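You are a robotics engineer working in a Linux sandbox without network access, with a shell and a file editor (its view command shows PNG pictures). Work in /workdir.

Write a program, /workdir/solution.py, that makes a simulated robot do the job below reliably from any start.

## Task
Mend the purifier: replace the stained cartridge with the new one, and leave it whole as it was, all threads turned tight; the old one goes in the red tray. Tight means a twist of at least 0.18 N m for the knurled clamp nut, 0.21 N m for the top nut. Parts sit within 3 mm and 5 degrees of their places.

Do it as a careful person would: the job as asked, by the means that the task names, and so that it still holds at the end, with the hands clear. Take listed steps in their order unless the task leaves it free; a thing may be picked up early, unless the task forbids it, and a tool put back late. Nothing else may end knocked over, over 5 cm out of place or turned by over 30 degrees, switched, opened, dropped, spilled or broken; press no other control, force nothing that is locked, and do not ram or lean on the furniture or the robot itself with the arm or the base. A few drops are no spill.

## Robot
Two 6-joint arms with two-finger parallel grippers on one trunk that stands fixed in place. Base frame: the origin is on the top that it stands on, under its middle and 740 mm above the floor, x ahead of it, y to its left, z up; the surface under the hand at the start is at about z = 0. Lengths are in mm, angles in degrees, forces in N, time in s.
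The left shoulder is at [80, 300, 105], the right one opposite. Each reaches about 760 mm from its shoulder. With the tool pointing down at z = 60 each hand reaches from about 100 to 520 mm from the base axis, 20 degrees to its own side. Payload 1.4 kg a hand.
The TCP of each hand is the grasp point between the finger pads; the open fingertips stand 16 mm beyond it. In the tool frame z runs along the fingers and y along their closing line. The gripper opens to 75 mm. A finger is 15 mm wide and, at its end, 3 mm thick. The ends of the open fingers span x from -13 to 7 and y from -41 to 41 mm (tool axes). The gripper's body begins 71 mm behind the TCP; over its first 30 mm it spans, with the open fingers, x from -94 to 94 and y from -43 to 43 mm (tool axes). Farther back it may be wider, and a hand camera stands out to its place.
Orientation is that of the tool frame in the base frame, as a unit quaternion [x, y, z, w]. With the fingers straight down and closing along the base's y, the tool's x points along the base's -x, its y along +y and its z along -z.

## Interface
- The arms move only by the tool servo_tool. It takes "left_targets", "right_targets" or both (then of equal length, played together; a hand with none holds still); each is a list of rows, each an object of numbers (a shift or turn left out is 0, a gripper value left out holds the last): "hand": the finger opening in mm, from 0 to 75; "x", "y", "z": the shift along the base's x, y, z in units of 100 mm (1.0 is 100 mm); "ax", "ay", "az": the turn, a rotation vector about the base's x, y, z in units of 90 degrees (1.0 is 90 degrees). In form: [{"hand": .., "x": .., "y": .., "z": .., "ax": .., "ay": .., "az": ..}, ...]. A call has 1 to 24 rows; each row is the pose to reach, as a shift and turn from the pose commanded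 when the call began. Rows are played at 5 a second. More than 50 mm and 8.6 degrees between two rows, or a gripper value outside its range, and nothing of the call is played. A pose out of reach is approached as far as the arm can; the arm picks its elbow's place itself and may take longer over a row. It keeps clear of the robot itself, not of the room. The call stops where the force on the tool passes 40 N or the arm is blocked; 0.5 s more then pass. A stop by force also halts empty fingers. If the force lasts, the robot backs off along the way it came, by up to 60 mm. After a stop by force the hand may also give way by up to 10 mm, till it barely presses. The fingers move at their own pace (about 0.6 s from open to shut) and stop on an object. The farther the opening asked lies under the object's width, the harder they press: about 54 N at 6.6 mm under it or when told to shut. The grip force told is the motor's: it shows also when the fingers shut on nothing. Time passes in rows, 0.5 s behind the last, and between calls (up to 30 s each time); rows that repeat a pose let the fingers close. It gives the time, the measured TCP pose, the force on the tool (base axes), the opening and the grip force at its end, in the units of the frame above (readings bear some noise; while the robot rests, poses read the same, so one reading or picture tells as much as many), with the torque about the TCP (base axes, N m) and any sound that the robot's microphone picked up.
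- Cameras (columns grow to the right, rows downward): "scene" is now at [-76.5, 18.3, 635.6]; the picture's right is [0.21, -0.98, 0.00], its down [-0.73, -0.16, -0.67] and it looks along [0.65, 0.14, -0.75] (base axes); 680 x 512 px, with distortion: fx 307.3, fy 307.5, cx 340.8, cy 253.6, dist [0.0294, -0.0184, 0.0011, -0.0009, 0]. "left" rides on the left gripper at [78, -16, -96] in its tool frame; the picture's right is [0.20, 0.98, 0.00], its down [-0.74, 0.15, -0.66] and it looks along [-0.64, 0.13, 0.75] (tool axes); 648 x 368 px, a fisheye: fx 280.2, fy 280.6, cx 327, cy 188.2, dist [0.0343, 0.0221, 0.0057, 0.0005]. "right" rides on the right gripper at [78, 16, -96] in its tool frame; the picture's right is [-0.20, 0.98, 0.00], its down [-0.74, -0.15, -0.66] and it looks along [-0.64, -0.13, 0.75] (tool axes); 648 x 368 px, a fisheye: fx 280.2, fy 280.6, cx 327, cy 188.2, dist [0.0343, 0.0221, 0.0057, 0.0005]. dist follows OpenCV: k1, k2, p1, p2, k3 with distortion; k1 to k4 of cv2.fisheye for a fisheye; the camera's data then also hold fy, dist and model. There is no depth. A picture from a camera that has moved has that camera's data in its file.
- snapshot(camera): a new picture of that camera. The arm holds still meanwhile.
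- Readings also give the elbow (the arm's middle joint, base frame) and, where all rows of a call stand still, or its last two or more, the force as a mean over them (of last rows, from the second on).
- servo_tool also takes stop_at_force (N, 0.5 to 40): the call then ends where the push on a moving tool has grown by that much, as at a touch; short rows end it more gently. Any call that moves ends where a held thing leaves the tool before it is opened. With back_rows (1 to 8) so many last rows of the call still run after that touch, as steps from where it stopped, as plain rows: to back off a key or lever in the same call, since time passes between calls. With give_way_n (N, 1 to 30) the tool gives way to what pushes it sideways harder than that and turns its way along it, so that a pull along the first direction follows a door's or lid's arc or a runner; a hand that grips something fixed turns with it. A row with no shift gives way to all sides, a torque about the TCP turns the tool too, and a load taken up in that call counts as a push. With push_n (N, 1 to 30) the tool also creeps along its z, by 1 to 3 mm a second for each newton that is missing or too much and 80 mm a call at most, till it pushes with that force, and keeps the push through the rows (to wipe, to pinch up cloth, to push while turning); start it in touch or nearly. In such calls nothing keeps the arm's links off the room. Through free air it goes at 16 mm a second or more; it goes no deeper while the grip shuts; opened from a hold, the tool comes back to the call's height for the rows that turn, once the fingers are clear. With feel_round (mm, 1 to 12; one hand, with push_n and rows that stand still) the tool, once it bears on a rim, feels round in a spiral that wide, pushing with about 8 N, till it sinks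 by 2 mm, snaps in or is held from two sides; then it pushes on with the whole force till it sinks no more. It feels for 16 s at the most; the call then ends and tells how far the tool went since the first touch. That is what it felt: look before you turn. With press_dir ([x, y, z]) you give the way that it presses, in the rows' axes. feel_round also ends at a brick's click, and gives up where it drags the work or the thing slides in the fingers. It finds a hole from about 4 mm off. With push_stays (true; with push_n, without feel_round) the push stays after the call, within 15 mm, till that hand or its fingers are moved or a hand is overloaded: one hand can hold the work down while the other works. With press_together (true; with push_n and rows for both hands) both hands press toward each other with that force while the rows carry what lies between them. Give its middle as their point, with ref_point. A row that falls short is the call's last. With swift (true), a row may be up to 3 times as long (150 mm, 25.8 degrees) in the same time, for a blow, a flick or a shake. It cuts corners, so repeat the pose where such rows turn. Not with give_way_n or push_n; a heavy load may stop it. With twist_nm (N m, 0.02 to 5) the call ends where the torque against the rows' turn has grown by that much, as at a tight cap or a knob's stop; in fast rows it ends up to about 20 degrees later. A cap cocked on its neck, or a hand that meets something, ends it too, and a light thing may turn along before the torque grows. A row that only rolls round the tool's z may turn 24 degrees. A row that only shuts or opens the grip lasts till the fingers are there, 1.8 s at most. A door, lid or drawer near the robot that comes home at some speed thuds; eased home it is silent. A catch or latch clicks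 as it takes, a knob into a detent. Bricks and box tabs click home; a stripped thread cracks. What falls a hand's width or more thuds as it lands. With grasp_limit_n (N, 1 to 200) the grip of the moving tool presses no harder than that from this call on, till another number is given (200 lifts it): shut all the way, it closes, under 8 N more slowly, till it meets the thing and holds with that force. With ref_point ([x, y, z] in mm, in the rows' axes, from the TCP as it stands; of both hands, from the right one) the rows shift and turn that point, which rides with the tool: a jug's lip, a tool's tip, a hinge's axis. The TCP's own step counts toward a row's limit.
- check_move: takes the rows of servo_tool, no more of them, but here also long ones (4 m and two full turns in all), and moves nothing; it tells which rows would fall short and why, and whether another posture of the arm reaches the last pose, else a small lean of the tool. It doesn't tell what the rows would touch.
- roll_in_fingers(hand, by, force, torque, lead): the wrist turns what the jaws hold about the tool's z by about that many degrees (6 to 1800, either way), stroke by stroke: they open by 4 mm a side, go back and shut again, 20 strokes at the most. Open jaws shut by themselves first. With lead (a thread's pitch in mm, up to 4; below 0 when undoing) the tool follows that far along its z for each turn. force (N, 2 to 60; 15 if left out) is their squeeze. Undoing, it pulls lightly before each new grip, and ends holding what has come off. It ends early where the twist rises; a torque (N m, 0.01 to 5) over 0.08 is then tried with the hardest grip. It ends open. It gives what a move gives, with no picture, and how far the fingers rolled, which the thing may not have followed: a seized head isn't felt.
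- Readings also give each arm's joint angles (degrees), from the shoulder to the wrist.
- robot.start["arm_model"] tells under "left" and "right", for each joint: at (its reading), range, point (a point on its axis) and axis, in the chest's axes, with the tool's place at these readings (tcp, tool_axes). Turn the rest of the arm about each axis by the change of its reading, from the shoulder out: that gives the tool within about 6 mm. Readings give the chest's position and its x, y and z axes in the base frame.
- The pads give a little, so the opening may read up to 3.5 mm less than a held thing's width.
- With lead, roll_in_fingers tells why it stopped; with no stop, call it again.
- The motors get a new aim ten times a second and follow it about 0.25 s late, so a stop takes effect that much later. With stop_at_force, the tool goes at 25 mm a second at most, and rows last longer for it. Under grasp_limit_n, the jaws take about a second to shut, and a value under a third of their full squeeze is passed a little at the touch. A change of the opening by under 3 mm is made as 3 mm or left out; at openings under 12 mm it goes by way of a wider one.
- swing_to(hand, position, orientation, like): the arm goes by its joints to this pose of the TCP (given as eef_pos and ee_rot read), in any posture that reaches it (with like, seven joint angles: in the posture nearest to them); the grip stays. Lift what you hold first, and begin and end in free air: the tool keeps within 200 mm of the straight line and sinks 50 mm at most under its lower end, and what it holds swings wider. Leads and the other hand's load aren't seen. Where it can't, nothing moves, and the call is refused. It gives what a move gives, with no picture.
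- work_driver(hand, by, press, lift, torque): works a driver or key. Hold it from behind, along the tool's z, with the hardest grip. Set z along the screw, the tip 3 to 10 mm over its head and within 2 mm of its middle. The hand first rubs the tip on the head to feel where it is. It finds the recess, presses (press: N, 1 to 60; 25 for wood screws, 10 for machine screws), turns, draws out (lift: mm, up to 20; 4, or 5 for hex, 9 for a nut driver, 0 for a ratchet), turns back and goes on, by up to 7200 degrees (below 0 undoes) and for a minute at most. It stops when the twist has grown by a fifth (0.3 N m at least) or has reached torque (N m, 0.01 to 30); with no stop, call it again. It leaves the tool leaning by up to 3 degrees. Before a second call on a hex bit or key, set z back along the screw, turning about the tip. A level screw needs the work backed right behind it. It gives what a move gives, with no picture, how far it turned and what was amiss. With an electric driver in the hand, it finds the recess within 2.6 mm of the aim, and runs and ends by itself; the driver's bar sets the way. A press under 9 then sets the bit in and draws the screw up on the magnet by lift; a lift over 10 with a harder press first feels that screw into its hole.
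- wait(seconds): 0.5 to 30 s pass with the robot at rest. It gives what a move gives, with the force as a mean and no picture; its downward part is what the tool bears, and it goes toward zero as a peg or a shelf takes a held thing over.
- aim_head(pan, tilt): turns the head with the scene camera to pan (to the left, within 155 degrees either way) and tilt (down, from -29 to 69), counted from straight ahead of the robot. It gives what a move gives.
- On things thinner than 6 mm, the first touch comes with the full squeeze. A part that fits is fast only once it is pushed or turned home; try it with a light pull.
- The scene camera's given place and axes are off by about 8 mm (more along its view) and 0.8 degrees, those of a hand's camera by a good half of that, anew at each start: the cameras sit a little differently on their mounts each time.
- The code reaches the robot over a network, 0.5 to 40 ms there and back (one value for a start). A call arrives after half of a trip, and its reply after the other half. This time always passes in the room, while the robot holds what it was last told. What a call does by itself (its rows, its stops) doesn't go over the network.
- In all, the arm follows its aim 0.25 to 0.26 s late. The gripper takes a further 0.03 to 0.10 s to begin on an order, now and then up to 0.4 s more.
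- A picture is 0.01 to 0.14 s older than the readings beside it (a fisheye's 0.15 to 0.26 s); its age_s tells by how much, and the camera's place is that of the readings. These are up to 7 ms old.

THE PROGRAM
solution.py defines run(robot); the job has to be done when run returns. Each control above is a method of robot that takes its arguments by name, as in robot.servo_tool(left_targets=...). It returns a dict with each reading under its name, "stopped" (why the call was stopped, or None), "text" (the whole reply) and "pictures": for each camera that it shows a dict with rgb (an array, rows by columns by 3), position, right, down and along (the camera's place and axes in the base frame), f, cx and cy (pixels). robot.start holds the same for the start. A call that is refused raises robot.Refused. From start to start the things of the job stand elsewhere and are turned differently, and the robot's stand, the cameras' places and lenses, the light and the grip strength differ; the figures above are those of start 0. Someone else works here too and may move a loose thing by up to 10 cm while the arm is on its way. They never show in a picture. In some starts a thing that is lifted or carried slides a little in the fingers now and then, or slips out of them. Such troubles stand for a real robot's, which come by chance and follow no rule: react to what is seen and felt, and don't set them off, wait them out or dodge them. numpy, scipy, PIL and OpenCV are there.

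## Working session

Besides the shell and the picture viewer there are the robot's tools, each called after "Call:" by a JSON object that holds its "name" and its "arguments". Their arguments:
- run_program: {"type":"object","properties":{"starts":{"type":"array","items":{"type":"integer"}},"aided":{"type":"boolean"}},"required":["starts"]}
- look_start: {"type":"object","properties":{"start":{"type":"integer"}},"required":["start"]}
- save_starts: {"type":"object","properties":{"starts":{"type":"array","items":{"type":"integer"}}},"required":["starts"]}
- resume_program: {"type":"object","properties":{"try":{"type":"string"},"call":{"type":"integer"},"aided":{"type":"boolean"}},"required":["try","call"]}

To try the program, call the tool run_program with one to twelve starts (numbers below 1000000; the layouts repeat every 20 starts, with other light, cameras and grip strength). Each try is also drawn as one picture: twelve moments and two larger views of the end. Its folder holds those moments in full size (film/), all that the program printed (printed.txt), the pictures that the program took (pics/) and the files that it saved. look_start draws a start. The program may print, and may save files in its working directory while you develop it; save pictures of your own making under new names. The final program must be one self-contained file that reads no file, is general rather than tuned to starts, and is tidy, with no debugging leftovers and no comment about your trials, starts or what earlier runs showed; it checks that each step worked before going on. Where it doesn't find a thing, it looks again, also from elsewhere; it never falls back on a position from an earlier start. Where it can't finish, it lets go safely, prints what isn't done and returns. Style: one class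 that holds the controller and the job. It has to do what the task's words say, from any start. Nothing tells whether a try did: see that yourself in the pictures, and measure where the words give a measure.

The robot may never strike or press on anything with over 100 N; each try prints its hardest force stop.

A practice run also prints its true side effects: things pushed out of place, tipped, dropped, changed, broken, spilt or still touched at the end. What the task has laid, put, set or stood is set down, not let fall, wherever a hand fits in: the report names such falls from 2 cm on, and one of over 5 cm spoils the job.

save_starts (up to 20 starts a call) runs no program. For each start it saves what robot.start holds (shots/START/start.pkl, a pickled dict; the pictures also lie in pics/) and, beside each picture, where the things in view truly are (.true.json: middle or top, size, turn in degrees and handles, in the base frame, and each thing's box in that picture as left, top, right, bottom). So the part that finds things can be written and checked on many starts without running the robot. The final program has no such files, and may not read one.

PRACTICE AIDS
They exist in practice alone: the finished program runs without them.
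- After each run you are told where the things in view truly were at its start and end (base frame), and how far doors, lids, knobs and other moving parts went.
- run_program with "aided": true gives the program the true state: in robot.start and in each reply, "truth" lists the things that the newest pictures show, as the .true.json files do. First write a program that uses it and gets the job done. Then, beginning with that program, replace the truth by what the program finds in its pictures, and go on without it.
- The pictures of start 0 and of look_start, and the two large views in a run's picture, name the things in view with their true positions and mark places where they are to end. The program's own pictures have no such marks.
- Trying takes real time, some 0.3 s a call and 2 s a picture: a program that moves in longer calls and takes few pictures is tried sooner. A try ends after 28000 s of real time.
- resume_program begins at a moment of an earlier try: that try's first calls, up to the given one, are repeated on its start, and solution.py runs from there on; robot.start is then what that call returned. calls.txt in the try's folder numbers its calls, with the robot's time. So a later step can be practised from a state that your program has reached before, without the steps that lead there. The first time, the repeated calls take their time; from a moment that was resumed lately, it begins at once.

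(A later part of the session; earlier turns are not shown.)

```bash
cd /workdir; cat src/a_head.py src/b_things.py src/e_arm.py
```

```text
"""Replace the stained cartridge of a water purifier with a two-armed robot.

The purifier is a stack on a rod: cartridge, pressure disc, clamp nut, housing, top nut.
The parts come off one by one and are parked on the table, the old cartridge goes in the
red tray, and the stack is rebuilt round the new one.

The arms' readings are millimetres and degrees off, so every step is aimed by the hand's
camera: models of the things are fitted to the edges in its pictures, and each sight of
the purifier also refines a model of that arm's error.

Lengths are in mm and angles in degrees. A pose is a 4 x 4 matrix in the base frame.
"""
from itertools import product
from types import SimpleNamespace as Record

import cv2
import numpy as np
from numpy.linalg import inv, norm
from scipy.spatial.transform import Rotation


# ---------------------------------------------------------------- geometry

UP = np.array([0.0, 0.0, 1.0])


def unit(vectors):
    return vectors / (norm(vectors, axis=-1, keepdims=True) + 1e-12)


def wrapped(angle):
    return (angle + 180) % 360 - 180


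def bearing(vector):
    return np.degrees(np.arctan2(vector[1], vector[0]))


def pose(position=(0, 0, 0), turn=(0, 0, 0)):
    """The pose with this position and rotation vector."""
    result = np.eye(4)
    result[:3, :3] = cv2.Rodrigues(np.radians(np.asarray(turn, float)))[0]
    result[:3, 3] = position
    return result


def turn_of(transform):
    return Rotation.from_matrix(transform[:3, :3]).as_rotvec(degrees=True)


def moved(transform, points):
    return np.asarray(points) @ transform[:3, :3].T + transform[:3, 3]


def nudged(transform, change, pivot):
    """Shift by change[:3] and turn by change[3:] about the pivot."""
    return pose(pivot + change[:3], change[3:]) @ pose(-pivot) @ transform


def tilt_of(transform):
    return np.degrees(np.arccos(np.clip(transform[2, 2], -1, 1)))


def circle(radius, height, count=48):
    angles = np.linspace(0, 2 * np.pi, count, endpoint=False)
    return np.c_[radius * np.cos(angles), radius * np.sin(angles), np.full(count, height)]


def cylinder(radius, low, high, colour, fillet=0.0, rims=(), bore=-np.inf):
    """A solid is a convex core swollen by a fillet. rims: the radii of edges on its faces."""
    inner = radius - fillet

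    def distance(points):
        off_axis = np.hypot(points[..., 0], points[..., 1])
        across = np.maximum(off_axis - inner, bore - off_axis)
        along = np.abs(points[..., 2] - (low + high) / 2) - (high - low) / 2 + fillet
        outside = np.hypot(np.maximum(across, 0), np.maximum(along, 0))
        return outside + np.minimum(np.maximum(across, along), 0) - fillet

    core = np.vstack([circle(inner, low + fillet), circle(inner, high - fillet)])
    faces = ((high - 0.55 * fillet, UP), (low + 0.55 * fillet, -UP))
    rims = [(circle(size, height, 24), facing) for size in rims for height, facing in faces]
    return Record(core=core, fillet=fillet, colour=colour, distance=distance, rims=rims)


def box(low, high, colour, fillet=0.0):
    low, high = np.array(low, float) + fillet, np.array(high, float) - fillet

    def distance(points):
        beyond = np.maximum(low - points, points - high)
        return norm(np.maximum(beyond, 0), axis=-1) + np.minimum(beyond.max(-1), 0) - fillet

    core = np.array(np.meshgrid(*zip(low, high))).reshape(3, -1).T
    return Record(core=core, fillet=fillet, colour=colour, distance=distance, rims=[])


def raised(solid, height):
    offset = height * UP
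    return Record(core=solid.core + offset, fillet=solid.fillet, colour=solid.colour,
                  distance=lambda points: solid.distance(points - offset),
                  rims=[(rim + offset, facing) for rim, facing in solid.rims])


# ---------------------------------------------------------------- the things

def cartridge(colour):
    return [cylinder(21.15, 28.4, 35, "blue", rims=(6.2, 21.15)), cylinder(20.9, -28.4, 28.4, colour),
            cylinder(21.15, -35, -28.4, "blue", rims=(6.2, 21.15))]


def part(solids, radius, height, seat, grip, width, ledges=(), lead=0.0):
    """A part's origin is its middle. seat: the height of its underside in the purifier; grip: how far
    under its top it is gripped; width: what the fingers then read; ledges: other heights of its underside
    where it can rest on the rod; lead: the pitch of its thread."""
    return Record(solids=solids, radius=radius, height=height, seat=seat, grip=grip, width=width, ledges=ledges,
                  lead=lead)


PARTS = {
    "top nut": part([cylinder(16.45, -9, 9, "blue", 1.5, [16.2])], 16, 18, 134, 4.5, 30.5, [140], lead=1.0),
    "housing": part([cylinder(29, -55, 55, "black", rims=(4, 29))], 29, 110, 24, 30, 57, [30, 38]),
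    "clamp nut": part([cylinder(13.15, -7, 7, "brass", rims=(4.2, 13.15))], 13, 14, 106, 2, 24, [113], lead=1.25),
    "disc": part([cylinder(20.1, -6.3, 6, "orange", rims=(4.7, 20.1))], 20, 12, 94, 0, 36.5, [102, 118]),
    "old cartridge": part(cartridge("table"), 21, 70, 24, 18, 38, [32]),
    "new cartridge": part(cartridge("white"), 21, 70, 24, 18, 38, [32]),
}
ORDER = ["new cartridge", "disc", "clamp nut", "housing", "top nut"]
# These go on with one end up only.
HANDED = ["clamp nut", "housing", "top nut"]
ROD_TIP = 144.0
THREAD_TURNS = 5.8
MOST_SETBACKS = 12
# The twist, in N m, that both nuts are tightened beyond; it leaves room for the joints' friction in the reading.
TWIST = 0.3
# The foot stands loose: the variance of x, y and yaw that a piece of work on it adds, and that a shove does.
DRIFT = np.diag([0.7, 0.7, 0.5]) ** 2
SHOVE = np.diag([10.0, 10.0, 7.0]) ** 2
FOOT = box([-69.3, -56.15, 0], [69.3, 56.15, 22.8], "white", 9.1)
FRAME = [FOOT, cylinder(35.5, 22, 29.5, None, bore=31), cylinder(5.7, 22, 31, "blue", 1.5),
         cylinder(3.9, 30, 117, None, 1.0), cylinder(2.65, 113, ROD_TIP, None, 1.3)]
# The foot's outline doesn't tell on which of two corners the spout stands.
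SPOUTS = {1: box([45, 25, 0], [100, 55, 112], None), -1: box([-100, -55, 0], [-45, -25, 112], None)}
SPOUT_FOOT = np.vstack([circle(4, 23.5, 16), circle(8, 23.5, 16)]) + [52, 39, 0]
TRAY, TRAY_FLOOR = [box([-65, -55, 0], [65, 55, 34], "red", 8)], 4.0
TRAY_WALLS = [box([x0, y0, 0], [x1, y1, 32], None)
              for x0, y0, x1, y1 in ((-65, -55, -60, 55), (60, -55, 65, 55), (-65, -55, 65, -50), (-65, 50, 65, 55))]
BOARD = [box([-45, -45, 0], [45, 45, 8], "wood", 1), cylinder(6, 8, 20, None)]
BEHIND_LEAFLET, LEAFLET_LEAN = [box([0, -240, -150], [200, 240, 330], None)], 36.0
MAST = [cylinder(52, 0, 30, None), cylinder(35, 0, 700, None)]
OTHER_HAND = [box([-105, -75, -230], [115, 75, 15], None)]
ARM_BASE = [cylinder(98, 0, 100, None), cylinder(55, 0, 160, None)]


def skin_of(name):
    """Points all over a part's round side."""
    size = PARTS[name]
    return np.vstack([circle(size.radius, height, 16) for height in np.linspace(-0.5, 0.5, 7) * size.height])


def seated(name):
    """The solids of a part at its place in the purifier."""
    return [raised(solid, PARTS[name].seat + PARTS[name].height / 2) for solid in PARTS[name].solids]


# ---------------------------------------------------------------- the hands

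HANDS = ("left", "right")
OTHER = {"left": "right", "right": "left"}
# The ways to travel, lowest first: the height to rise to, and whether to draw the hand in.
ROUTES = [(0, False), (150, False), (210, False), (280, False), (290, True)]
ANY_PITCH = (20, 32, 44, 50, 5, -20, -40)
# How far a part is pushed that can't be gripped where it is.
PUSH = 45
GRIP_POINT = np.array([-1.5, 0.0, 7.0])
MOUNTS = {"left": pose([78.3, -16.2, -96.1], [-34.38, -27.93, 74.69]),
          "right": pose([78.3, 16.2, -96.1], [-29.5, -36.25, 96.82])}
# Half hidden by the fingers, a held part is fitted this much too near to the camera.
HELD_DEPTH = 1.0
# Corners of a finger's outline in tool axes; y counts outward from its pad.
FINGER_BACK = np.array([[6.4, 0.2, 14.2], [7.2, 2.75, 14.2], [7.2, 7.6, -13.3], [7.4, 23.3, -51.4]])
FINGER_FRONT = np.array([[6.4, 0.2, 14.2], [-4.6, -0.15, 13.15], [-32.9, 0.95, -18.6]])


def finger_distance(points, opening):
    """About how far points in tool axes lie outside the fingers and the gripper's body."""
    x, y, z = points[..., 0], np.abs(points[..., 1]) - opening / 2, points[..., 2]
    thickness = np.interp(z, [-70, -51, -13.3, 14.2], [25, 23.3, 7.6, 2.7])
    finger = np.max([z - 14.2, x - 7.2, 0.75 * (0.89 * (z - 13.2) - 4.6 - x), -y, y - thickness], axis=0)
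    return np.minimum(finger, np.max([z + 68, x - 25, np.abs(points[..., 1]) - 65], axis=0))


# ---------------------------------------------------------------- the arms

JOINTS = [0, 1, 3, 4, 5, 6]
# An arm's error is a sum of joint offsets, sag of four joints, an offset of the tool, an offset
# of the base, and play that holds only near the present posture. These are their deviations.
PLAY = np.array([0.8, 0.8, 0.8, 0.3, 0.3, 0.3])
BACKLASH = 0.4
ERROR_SPREAD = np.r_[0.7, 0.7, 0.7, 1.5, 1.5, 2.5, [0.6] * 4, [1.5] * 3, [0.4] * 3, 12, 12, 2, 1.5, PLAY]


def make_arm(start, hand):
    model, chest = start["arm_model"][hand], np.array(start["chest position"])
    tool = pose(np.array(model["tcp"]) + chest)
    tool[:3, :3] = Rotation.from_matrix(np.array(model["tool_axes"]).T).as_matrix()
    points = np.array(model["point"])[JOINTS] + chest
    return Record(rest=np.array(model["at"])[JOINTS], limits=np.array(model["range"])[JOINTS], tool=tool,
                  points=points, axes=unit(np.array(model["axis"])[JOINTS]), base=points[0] * [1, 1, 0],
                  side=1 if hand == "left" else -1, mount=MOUNTS[hand], joints=np.array(model["at"])[JOINTS],
                  error=np.zeros(len(ERROR_SPREAD)), doubt=np.diag(ERROR_SPREAD ** 2))


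def forward(arm, joints):
    """The tool's pose at these joint angles, with a point on each joint's axis and that axis."""
    chain, points, axes = np.eye(4), np.empty((6, 3)), np.empty((6, 3))
    for k, (point, axis, angle) in enumerate(zip(arm.points, arm.axes, joints - arm.rest)):
        points[k], axes[k] = chain[:3, :3] @ point + chain[:3, 3], chain[:3, :3] @ axis
        step = pose(point, axis * angle)
        step[:3, 3] -= step[:3, :3] @ point
        chain = chain @ step
    return chain @ arm.tool, points, axes


def error_slopes(tool, points, axes):
    """How each term of the arm's error shifts and turns the tool; the first six are the joints'."""
    slopes = np.zeros((6, len(ERROR_SPREAD)))
    slopes[:3, :6], slopes[3:, :6] = np.radians(np.cross(axes, tool[:3, 3] - points)).T, axes.T
    levers = tool[:3, 3] - 100 * tool[:3, 2] - points
    load = axes[:, 1] * levers[:, 0] - axes[:, 0] * levers[:, 1]
    slopes[:, 6:10] = slopes[:, 1:5] * load[1:5] / [300, 300, 100, 100]
    slopes[:3, 10:13] = slopes[3:, 13:16] = tool[:3, :3]
    slopes[:3, 16:19], slopes[:, 20:] = np.eye(3), np.eye(6)
    slopes[[0, 1, 5], 19] = np.radians(-tool[1, 3]), np.radians(tool[0, 3] - 280), 1
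    return slopes


def true_tool(arm, joints):
    """Where the tool is believed to be at these joint readings, with the error and its slopes."""
    tool, points, axes = forward(arm, joints)
    slopes = error_slopes(tool, points, axes)
    error = slopes[:, :-6] @ arm.error[:-6] + play_kept(joints - arm.joints) * arm.error[-6:]
    return Record(pose=nudged(tool, error, tool[:3, 3]), error=error, slopes=slopes, points=points)


def solve_joints(arm, target, guess=None, margin=2.0):
    """The joint readings that truly put the tool at the target, or None if it is out of reach."""
    facing = -arm.side * bearing(target[:3, 3] - arm.base)
    joints = np.array([facing, 0, 90, 60, 90, 0] if guess is None else guess, float)
    weights = np.array([1, 1, 1, 3.5, 3.5, 3.5])
    for _ in range(16):
        tool = true_tool(arm, joints)
        turn = np.degrees(cv2.Rodrigues(target[:3, :3] @ tool.pose[:3, :3].T)[0][:, 0])
        miss = weights * np.r_[target[:3, 3] - tool.pose[:3, 3], turn]
        if norm(miss) < 0.2:
            room = np.minimum(joints - arm.limits[:, 0], arm.limits[:, 1] - joints)
            return joints if room.min() > margin else None
        slopes = weights[:, None] * tool.slopes[:, :6]
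        step = np.linalg.solve(slopes.T @ slopes + 0.01 * np.eye(6), slopes.T @ miss)
        joints += step * min(1, 35 / np.abs(step).max())
    return None


def play_kept(travel):
    """The play found in one posture says less the farther the joints turn from it."""
    return np.exp(-norm(travel) / 40)


def track_joints(arm, joints):
    kept = np.r_[np.ones(len(arm.error) - 6), np.full(6, play_kept(joints - arm.joints))]
    arm.joints, arm.error = joints, arm.error * kept
    arm.doubt = arm.doubt * np.outer(kept, kept) + np.diag((1 - kept ** 2) * ERROR_SPREAD ** 2)


def share_of(fit, prior, slopes, doubt):
    """A Kalman update: the part of a fit's change that falls to one of its causes, and the doubt left of it."""
    gain = doubt @ slopes.T @ inv(prior)
    return gain @ fit.change, doubt - gain @ (prior - fit.covariance) @ gain.T


def hand_pose(point, heading, pitch):
    """The tool with its grip point here, its fingers down and leaning by pitch toward the heading."""
    return pose(point, [0, 0, heading]) @ pose(turn=[0, 180 - pitch, 0]) @ pose(-GRIP_POINT)


def heading_of(tool):
    return bearing(tool[:3, 1]) - 90


def pitch_of(tool):
    return np.degrees(np.arctan2(-tool[2, 0], -tool[2, 2]))


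def grip_of(name, pitch):
    """The pose in tool axes of an upright part that is gripped at this pitch."""
    return inv(hand_pose((PARTS[name].height / 2 - PARTS[name].grip) * UP, 0, pitch))


def holding_upright(grip, middle, heading):
    """The tool's pose that has a part with this grip upright with its middle here."""
    return pose(middle, [0, 0, heading - heading_of(inv(grip))]) @ inv(grip)


def wide_for(name):
    return min(75.0, 2 * PARTS[name].radius + 22)


def lifted(transform, height):
    return pose(height * UP) @ transform


def hand_spheres(arm, opening):
    """Spheres (x, y, z, radius) that cover the hand: those of the fingertips, and those of the rest."""
    finger = np.array([[0, 1, 4, 6], [-3, 2, -3, 9], [-8, 4, -20, 12], [-26, 4, -24, 10], [-6, 12, -48, 15],
                       [-42, 9, -50, 14], [-78, 10, -72, 15]]) + [0, opening / 2, 0, 0]
    fingers = np.stack([finger, finger * [1, -1, 1, 1]], 1).reshape(-1, 4)
    body = [[x, y, -88, 20] for x in (-74, -35, 5) for y in (-45, 0, 45)]
    body += [[0, 0, -135, 36], [0, 0, -185, 42], [45, 0, -125, 22], [84, -17 * arm.side, -104, 30]]
    return fingers[:6], np.vstack([fingers[6:], body])


def headroom(tool, spheres):
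    """How far the spheres stay above the table."""
    return np.min(moved(tool, spheres[:, :3])[:, 2] - spheres[:, 3])


def stand_in(arm, name, grip, lying=False):
    """The grip on an upright stand-in for a part that is to be set down.

    With that on the table, the part is as nearly upright, or lying, as the table lets the hand come."""
    size, sense, spheres = PARTS[name], np.sign(pitch_of(inv(grip))), hand_spheres(arm, wide_for(name))[1]
    standing, level = range(0, 21, 2), range(90, 69, -2)
    for tilt in (*level, *standing) if lying else (*standing, *level):
        height = size.radius * np.sin(np.radians(tilt)) + size.height / 2 * np.cos(np.radians(tilt))
        result = grip @ pose(turn=-sense * tilt * grip[1, :3]) @ pose((size.height / 2 - height) * UP)
        if headroom(lifted(inv(result), size.height / 2), spheres) > 8:
            return result
    return grip


def clearances(tools, spheres, obstacles):
    """For each of the tool's poses, how far the spheres stay from the obstacles."""
    centres = np.array([moved(tool, spheres[:, :3]) for tool in tools])
    gaps = [solid.distance(local) for placed, solids in obstacles for local in [moved(inv(placed), centres)]
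            for solid in solids]
    return (np.min(gaps, axis=0) - spheres[:, 3]).min(1)


def backed_off(arm, tool, way, thing):
    """The tool drawn back against the way till, with its fingers shut, it can be lowered beside the thing."""
    spheres = np.vstack(hand_spheres(arm, 0))
    swept = np.vstack([spheres + np.r_[rise * tool[2, :3], 0] for rise in range(0, 41, 8)])
    tools = [pose(-back * way) @ tool for back in range(0, 130, 2)]
    touching = np.flatnonzero(clearances(tools[:-1], swept, [thing]) < 3)
    return tools[touching.max(initial=-1) + 1]


def steps_between(first, last, length, angle):
    """Poses on the straight way from the first to the last, no farther apart than length and angle."""
    shift, turn = last[:3, 3] - first[:3, 3], turn_of(last @ inv(first))
    count = int(max(norm(shift) / length, norm(turn) / angle)) + 1
    return [nudged(first, np.r_[shift, turn] * k / count, first[:3, 3]) for k in range(1, count + 1)]


def joint_steps(arm, first, last, length, angle):
    """Like steps_between, along the straight way in joint angles."""
    count = 1
    while True:
        tools = [true_tool(arm, joints).pose for joints in np.linspace(first, last, count + 1)]
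        excess = max(max(norm(b[:3, 3] - a[:3, 3]) / length, norm(turn_of(b @ inv(a))) / angle)
                     for a, b in zip(tools, tools[1:]))
        if excess <= 1:
            return tools[1:]
        count = int(count * excess) + 1
```

```bash
cd /workdir; cat src/h_rod.py src/j_run.py
```

```text
    # ------------------------------------------------------------ working on the rod

    def on_axis(self, underside, heading):
        """The tool's pose that has the held part upright on the rod's axis with its underside at this height."""
        middle = self.purifier[:3, 3] + (underside + PARTS[self.held.name].height / 2) * UP
        return holding_upright(self.held.grip, middle, heading)

    def underside(self):
        return (self.tool(self.held.hand) @ self.held.grip)[2, 3] - PARTS[self.held.name].height / 2

    def grip_on_rod(self, name, *destinations):
        """Grip the topmost part of the purifier, if possible with a hand that reaches the destinations."""
        size, place = PARTS[name], self.on_rod(name)
        plan = self.plan_carry(name, place, *destinations) or self.plan_carry(name, place)
        if plan is None:
            raise RuntimeError(f"no hand can get at the {name}")
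        hand, heading = plan.hand, heading_of(plan.tool)
        rise = self.purifier_top() + 22 - (size.seat + size.height - size.grip)
        while solve_joints(self.arms[hand], lifted(plan.tool, rise)) is None:
            rise -= 4
        self.begin(plan, rise, wide_for(name))
        view = self.look(hand)
        if not self.sight_purifier(hand, view) and not self.confirmed:
            self.seek_purifier(hand)
        if self.above_seat:
            self.spot_on_rod(name, view)

        def target():
            return holding_upright(plan.grip, self.on_rod(name).middle + self.above_seat * UP, heading)

        self.settle(hand, lifted(target(), rise - self.above_seat), 2.0)
        self.settle(hand, target(), 2.0)
        self.sight_purifier(hand, self.look(hand))
        self.settle(hand, target(), 0.6)
        if not self.shut(hand, name, plan.grip, rise - self.above_seat):
            raise RuntimeError(f"the fingers missed the {name}")
        return heading

    def turn(self, nut, heading, bias, pace=22.0, **options):
        """Turn the gripped nut till the hand has this heading, leaning on it upward by bias mm.

        If the nut draws the hand aside, the purifier has crept and is sighted again."""
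        hand, size = self.held.hand, PARTS[self.held.name]
        lead = size.lead / 360
        turns = np.linspace(0, heading - nut.heading, int(abs(heading - nut.heading) / pace) + 2)[1:]
        targets = [self.on_axis(nut.height + bias + lead * turn, nut.heading + turn) for turn in (*turns, turns[-1])]
        stopped = self.play(hand, targets, touching=True, swift=pace > 8, **options)
        turned = turns[-1] / 2 + wrapped(heading_of(self.tool(hand)) - nut.heading - turns[-1] / 2)
        nut.heading, nut.turned = nut.heading + turned, nut.turned + turned
        nut.height = max(nut.height + lead * turned, size.seat - 1.5)
        self.above_seat, self.drift = nut.height - size.seat, self.drift + DRIFT / 4
        if norm((self.tool(hand) @ self.held.grip)[:2, 3] - self.purifier[:2, 3]) > 3.5:
            self.drift = self.drift + SHOVE / 10
            self.sight_purifier(hand, self.look(hand))
        return stopped

    def regrip(self, nut, heading):
        """Open the fingers round the nut, swing to this heading and grip it again."""
        hand, size = self.held.hand, PARTS[self.held.name]
        back = np.linspace(nut.heading, heading, int(abs(heading - nut.heading) / 22) + 2)
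        targets = [self.on_axis(nut.height, turn) for turn in (nut.heading, *back, heading, heading)]
        if self.play(hand, targets, {1: size.width + 10, len(targets) - 1: 0}, touching=True, swift=True):
            raise RuntimeError(f"the {hand} hand was stopped")
        self.trim(hand, np.eye(6)[2])
        nut.heading = heading

    def start_turning(self, heading):
        """The state of the gripped nut, with the headings between which the hand can turn it."""
        held = self.held
        first, last = self.swing(held.hand, held.name, held.grip, self.on_rod(held.name).middle, heading)
        return Record(heading=heading, height=self.underside(), turned=0.0, first=first, last=last)

    def unscrew(self, heading):
        """Turn the gripped nut back, at the last with a light pull, till it comes away.

        The hand holds the loose foot down while the nut is tight. At the end of its thread a nut turns the
        purifier with it, so one that is off its seat is first pulled."""
        nut = self.start_turning(heading)
        undone = (self.above_seat + 1.5) / PARTS[self.held.name].lead if self.above_seat else 0

        def is_off():
            return self.underside() > nut.height + 4.5

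        for stroke in range(45):
            if stroke:
                self.regrip(nut, nut.first)
            near_end = undone + nut.turned / 360 > THREAD_TURNS - 1
            if undone and (near_end or not stroke):
                self.turn(nut, nut.heading, 9)
            if near_end and not is_off():
                self.turn(nut, nut.last, 8, 7 if undone else 22, twist_nm=TWIST)
            elif not is_off():
                self.turn(nut, nut.last, 1 if nut.turned > 45 else -6)
            if is_off():
                back = np.linspace(nut.heading, heading, int(abs(heading - nut.heading) / 7) + 2)
                self.play(self.held.hand, [self.on_axis(nut.height + 9, turn) for turn in back], touching=True)
                return
        raise RuntimeError(f"the {self.held.name} doesn't come off")

    def pull_off(self, name, *destinations):
        """Get the topmost part off the rod and into a hand."""
        heading = self.grip_on_rod(name, *destinations)
        hand = self.held.hand
        if PARTS[name].lead:
            self.unscrew(heading)
        self.stack.remove(name)
        self.above_seat, self.drift = 0.0, self.drift + DRIFT
        if self.slide(hand, self.on_axis(ROD_TIP + 14, heading), 12, touching=True):
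            raise RuntimeError(f"the {name} sticks")
        self.measure_grip(self.look(hand))

    def hangs_at_ring(self):
        """Whether the held part is the housing, with the rod through its top and its rim at the foot's ring."""
        return self.held.name == "housing" and self.underside() < 35

    def take_aim(self):
        """Look where the held part and the purifier are; how many of the purifier's edge points showed.

        Against the black ring, the housing's outline tells no more than its height."""
        view, hanging = self.look(self.held.hand), self.hangs_at_ring()
        before = view.tool @ self.held.grip
        self.measure_grip(view)
        if hanging:
            self.held.grip = inv(view.tool) @ lifted(before, (view.tool @ self.held.grip - before)[2, 3])
        return self.sight_purifier(self.held.hand, view)

    def bring_over_rod(self, name):
        """Fetch a loose part and hold it just above the rod; the hand's heading."""
        place = self.on_rod(name)
        self.pick_up(name, place)
        plan = self.plan_place(self.held.hand, name, self.held.grip, place)
        if plan is None:
            raise RuntimeError(f"the {name} sits badly in the fingers")
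        hand, heading, seen = plan.hand, heading_of(plan.tool), 0
        for back, aside in ((0, 0), (70, 70), (70, -70), (100, 0), (0, 70), (0, -70)):
            vantage = pose(moved(pose(turn=[0, 0, heading]), [-back, aside, place.rise])) @ plan.tool
            in_reach = solve_joints(self.arms[hand], vantage, solve_joints(self.arms[hand], plan.tool)) is not None
            if not back and not aside or in_reach and self.room(hand, [vantage], 60, load=self.held)[0] > 12:
                self.travel(hand, vantage)
                seen = max(seen, self.take_aim())
                if seen >= 90:
                    break
        if seen < 55 and not self.confirmed:
            self.park()
            self.seek_purifier(hand)
        self.settle(hand, self.on_axis(ROD_TIP + 13, heading), 1.5)
        self.take_aim()
        for _ in range(2):
            self.play(hand, [self.on_axis(ROD_TIP + height, heading) for height in (11, 11, 8, 5)], touching=True)
            self.trim(hand)
        return heading

    def rub(self, heading, direction):
        """Ease the caught part off its edge, press it lightly and drag it to and fro over the rod's middle.

        The wrist is soft, so the aim goes much farther aside than the part does. The hanging housing is swung."""
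        height, way = self.underside(), moved(pose(turn=[0, 0, direction]), [1, 0, 0])
        step = np.r_[0, 0, 0, np.cross(way, UP) / 6] if self.hangs_at_ring() else np.r_[way, 0, 0, 0]
        tip = self.purifier[:3, 3] + ROD_TIP * UP
        path = [(-2, 2), (-2.5, 1), (-2.5, -3.5)] + [(aside, -3.5) for aside in (4, 8, 12, 12, 0, -6, -9, -12, -12, 0)]
        targets = [nudged(self.on_axis(height + above, heading), aside * step, tip) for aside, above in path]
        self.play(self.held.hand, targets, touching=True)

    def lower_on_rod(self, heading, rest):
        """Lower the held part till it bears at this height, rubbing it over the edges where it catches."""
        hand, name, rubs, looked_at = self.held.hand, self.held.name, 0, np.inf
        while rubs < 12 and (height := self.underside()) > PARTS[name].seat - 6:
            self.play(hand, [self.on_axis(height - depth, heading) for depth in (3.5, 7)], touching=True)
            if self.underside() < height - 2:
                continue
            if self.underside() < looked_at - 3 or rubs % 4 == 0:
                self.take_aim()
                looked_at = self.underside()
            if self.underside() < rest + 2:
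                return
            self.rub(heading, heading + 180 + 112.5 * rubs)
            rubs += 1
        if name in self.tumbled and self.underside() > max(PARTS[name].ledges) + 2:
            self.upside_down = name
        raise RuntimeError(f"the {name} doesn't go down the rod")

    def bears_twist(self, nut):
        """Wind the gripped nut on by small steps; whether it bears the full twist at rest, step after step."""
        twists = []
        for heading in np.arange(nut.heading - 2, max(nut.heading - 45, nut.first), -2):
            self.turn(nut, heading, -5, 5)
            twists.append(self.reading[self.held.hand + "_ft_torque"][2])
            if sum(twist > TWIST for twist in twists[-6:]) >= 5 or sum(twist > 1.6 * TWIST for twist in twists) >= 2:
                print(f"The {self.held.name} bears a twist of {np.median(twists[-3:]):.2f} N m.")
                return True
        return False

    def screw_on(self, heading, free_turns):
        """Run the held nut down its thread and tighten it. A new grip may ease it, so it is tried in the last one.

        A nut that hasn't been turned the whole length of the thread may only have caught, and is tried twice."""
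        nut, tight = self.start_turning(heading), False
        for stroke in range(45):
            if stroke:
                self.regrip(nut, nut.last)
            slowly, was_tight = tight or nut.turned < -360 * free_turns, tight
            end, pace = (max(nut.first, nut.heading - 110), 5) if slowly else (nut.first, 22)
            tight = "torque" in self.turn(nut, end, -3, pace, twist_nm=TWIST) and self.bears_twist(nut)
            if tight and (was_tight or nut.turned < -360 * THREAD_TURNS):
                return
            if nut.turned < -360 * (THREAD_TURNS + 3):
                break
        raise RuntimeError(f"the {self.held.name} doesn't get tight")

    def put_on(self, name):
        """Bring a part down the rod to its seat, a nut screwed tight, and see that it is there."""
        size, fetched = PARTS[name], name not in self.stack
        self.retried = None if fetched else name
        heading = self.bring_over_rod(name) if fetched else self.grip_on_rod(name)
        hand = self.held.hand
        self.lower_on_rod(heading, size.seat + THREAD_TURNS * size.lead)
        if fetched and name in self.tumbled and size.lead and self.underside() < size.seat + 2.5:
            self.upside_down = name
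            raise RuntimeError(f"the thread doesn't take the {name}")
        self.stack += [name] if fetched else []
        self.above_seat, self.drift = self.underside() - size.seat, self.drift + DRIFT
        if size.lead:
            self.screw_on(heading, THREAD_TURNS - 1.2 if fetched else -1)
        self.let_go(self.purifier_top() + 22 - (size.seat + size.height - size.grip))
        view = self.look(hand)
        self.sight_purifier(hand, view)
        if not self.spot_on_rod(name, view) or abs(self.above_seat) > 2:
            raise RuntimeError(f"the {name} is not on its seat")
        self.above_seat = 0.0
        self.fitted.append(name)


def run(robot):
    Mender(robot).mend()
```

```bash
cd /workdir; cat src/i_job.py
```

```text
    # ------------------------------------------------------------ the job

    def find_dropped(self):
        """Look where a part that left the fingers has got to."""
        name, hand, left_at = self.dropped.name, self.dropped.hand, self.dropped.pose
        self.set_fingers(hand, wide_for(name))
        if name in self.stack:
            self.stack.remove(name)
            self.above_seat = 0.0
        if norm(left_at[:2, 3] - self.purifier[:2, 3]) < 40:
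            self.leave_rod(hand)
            view = self.look(hand)
            self.sight_purifier(hand, view)
            if self.spot_on_rod(name, view):
                self.stack.append(name)
        if name not in self.stack:
            self.tumbled += [name] if name in HANDED else []
            if not self.spot_part(name, self.look(hand)):
                self.seek_part(name)
        self.dropped = self.upside_down = None

    def lies_in_tray(self, name):
        return name in self.loose and np.all(np.abs(inv(self.tray) @ self.loose[name])[:2, 3] < [48, 38])

    def step(self):
        """Do what the state of the job asks for next; False when nothing is left."""
        old = "old cartridge"
        if not self.surveyed:
            self.survey()
        elif self.dropped:
            self.find_dropped()
        elif self.held and self.held.name in self.stack:
            self.let_go(0)
        elif not self.mapped:
            self.map_table()
        elif self.held and self.held.name == old:
            self.discard()
        elif self.held:
            self.park()
        elif stray := next((name for name in self.loose if name != old and self.astray(name)), None):
            self.stand_up(stray, self.on_rod(stray))
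        elif self.stack[-1:] == [old]:
            self.pull_off(old, self.in_tray(old))
        elif old in self.stack or self.retried in self.stack[len(self.fitted):]:
            self.pull_off(self.stack[-1])
        elif not self.lies_in_tray(old):
            self.pick_up(old, self.in_tray(old))
        elif self.fitted != ORDER:
            self.put_on(ORDER[len(self.fitted)])
        else:
            return False
        return True

    def mend(self):
        """Work through the job. When a trouble comes again, look afresh and go about it another way."""
        troubles = []
        while len(troubles) < MOST_SETBACKS:
            try:
                progress = len(self.stack), len(self.fitted)
                if not self.step():
                    break
                if progress != (len(self.stack), len(self.fitted)):
                    self.repeats, self.confirmed, self.failed = 0, False, []
            except self.setbacks as trouble:
                print(f"Setback: {trouble}.")
                self.repeats = troubles.count(str(trouble))
                self.mapped = self.mapped and not self.repeats
                troubles.append(str(trouble))
        self.finish()

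    def finish(self):
        """Set down what is still held, take the hands clear and tell what is left undone."""
        try:
            if self.held and self.held.name not in self.stack:
                self.park()
        except self.setbacks as trouble:
            print(f"Setback: {trouble}.")
        for hand in HANDS:
            try:
                if self.load_of(hand):
                    if self.held.name not in self.stack:
                        self.slide(hand, lifted(self.tool(hand), -self.underside() - 3), 10, stop_at_force=8)
                    self.let_go(30)
                self.rest(hand)
            except self.setbacks as trouble:
                print(f"The {hand} hand is not clear: {trouble}.")
        undone = [f"the {name} is not fitted" for name in ORDER if name not in self.fitted]
        if not self.lies_in_tray("old cartridge"):
            undone.append("the old cartridge is not in the red tray")
        print("Not done: " + "; ".join(undone) + "." if undone else "The purifier is mended.")
```

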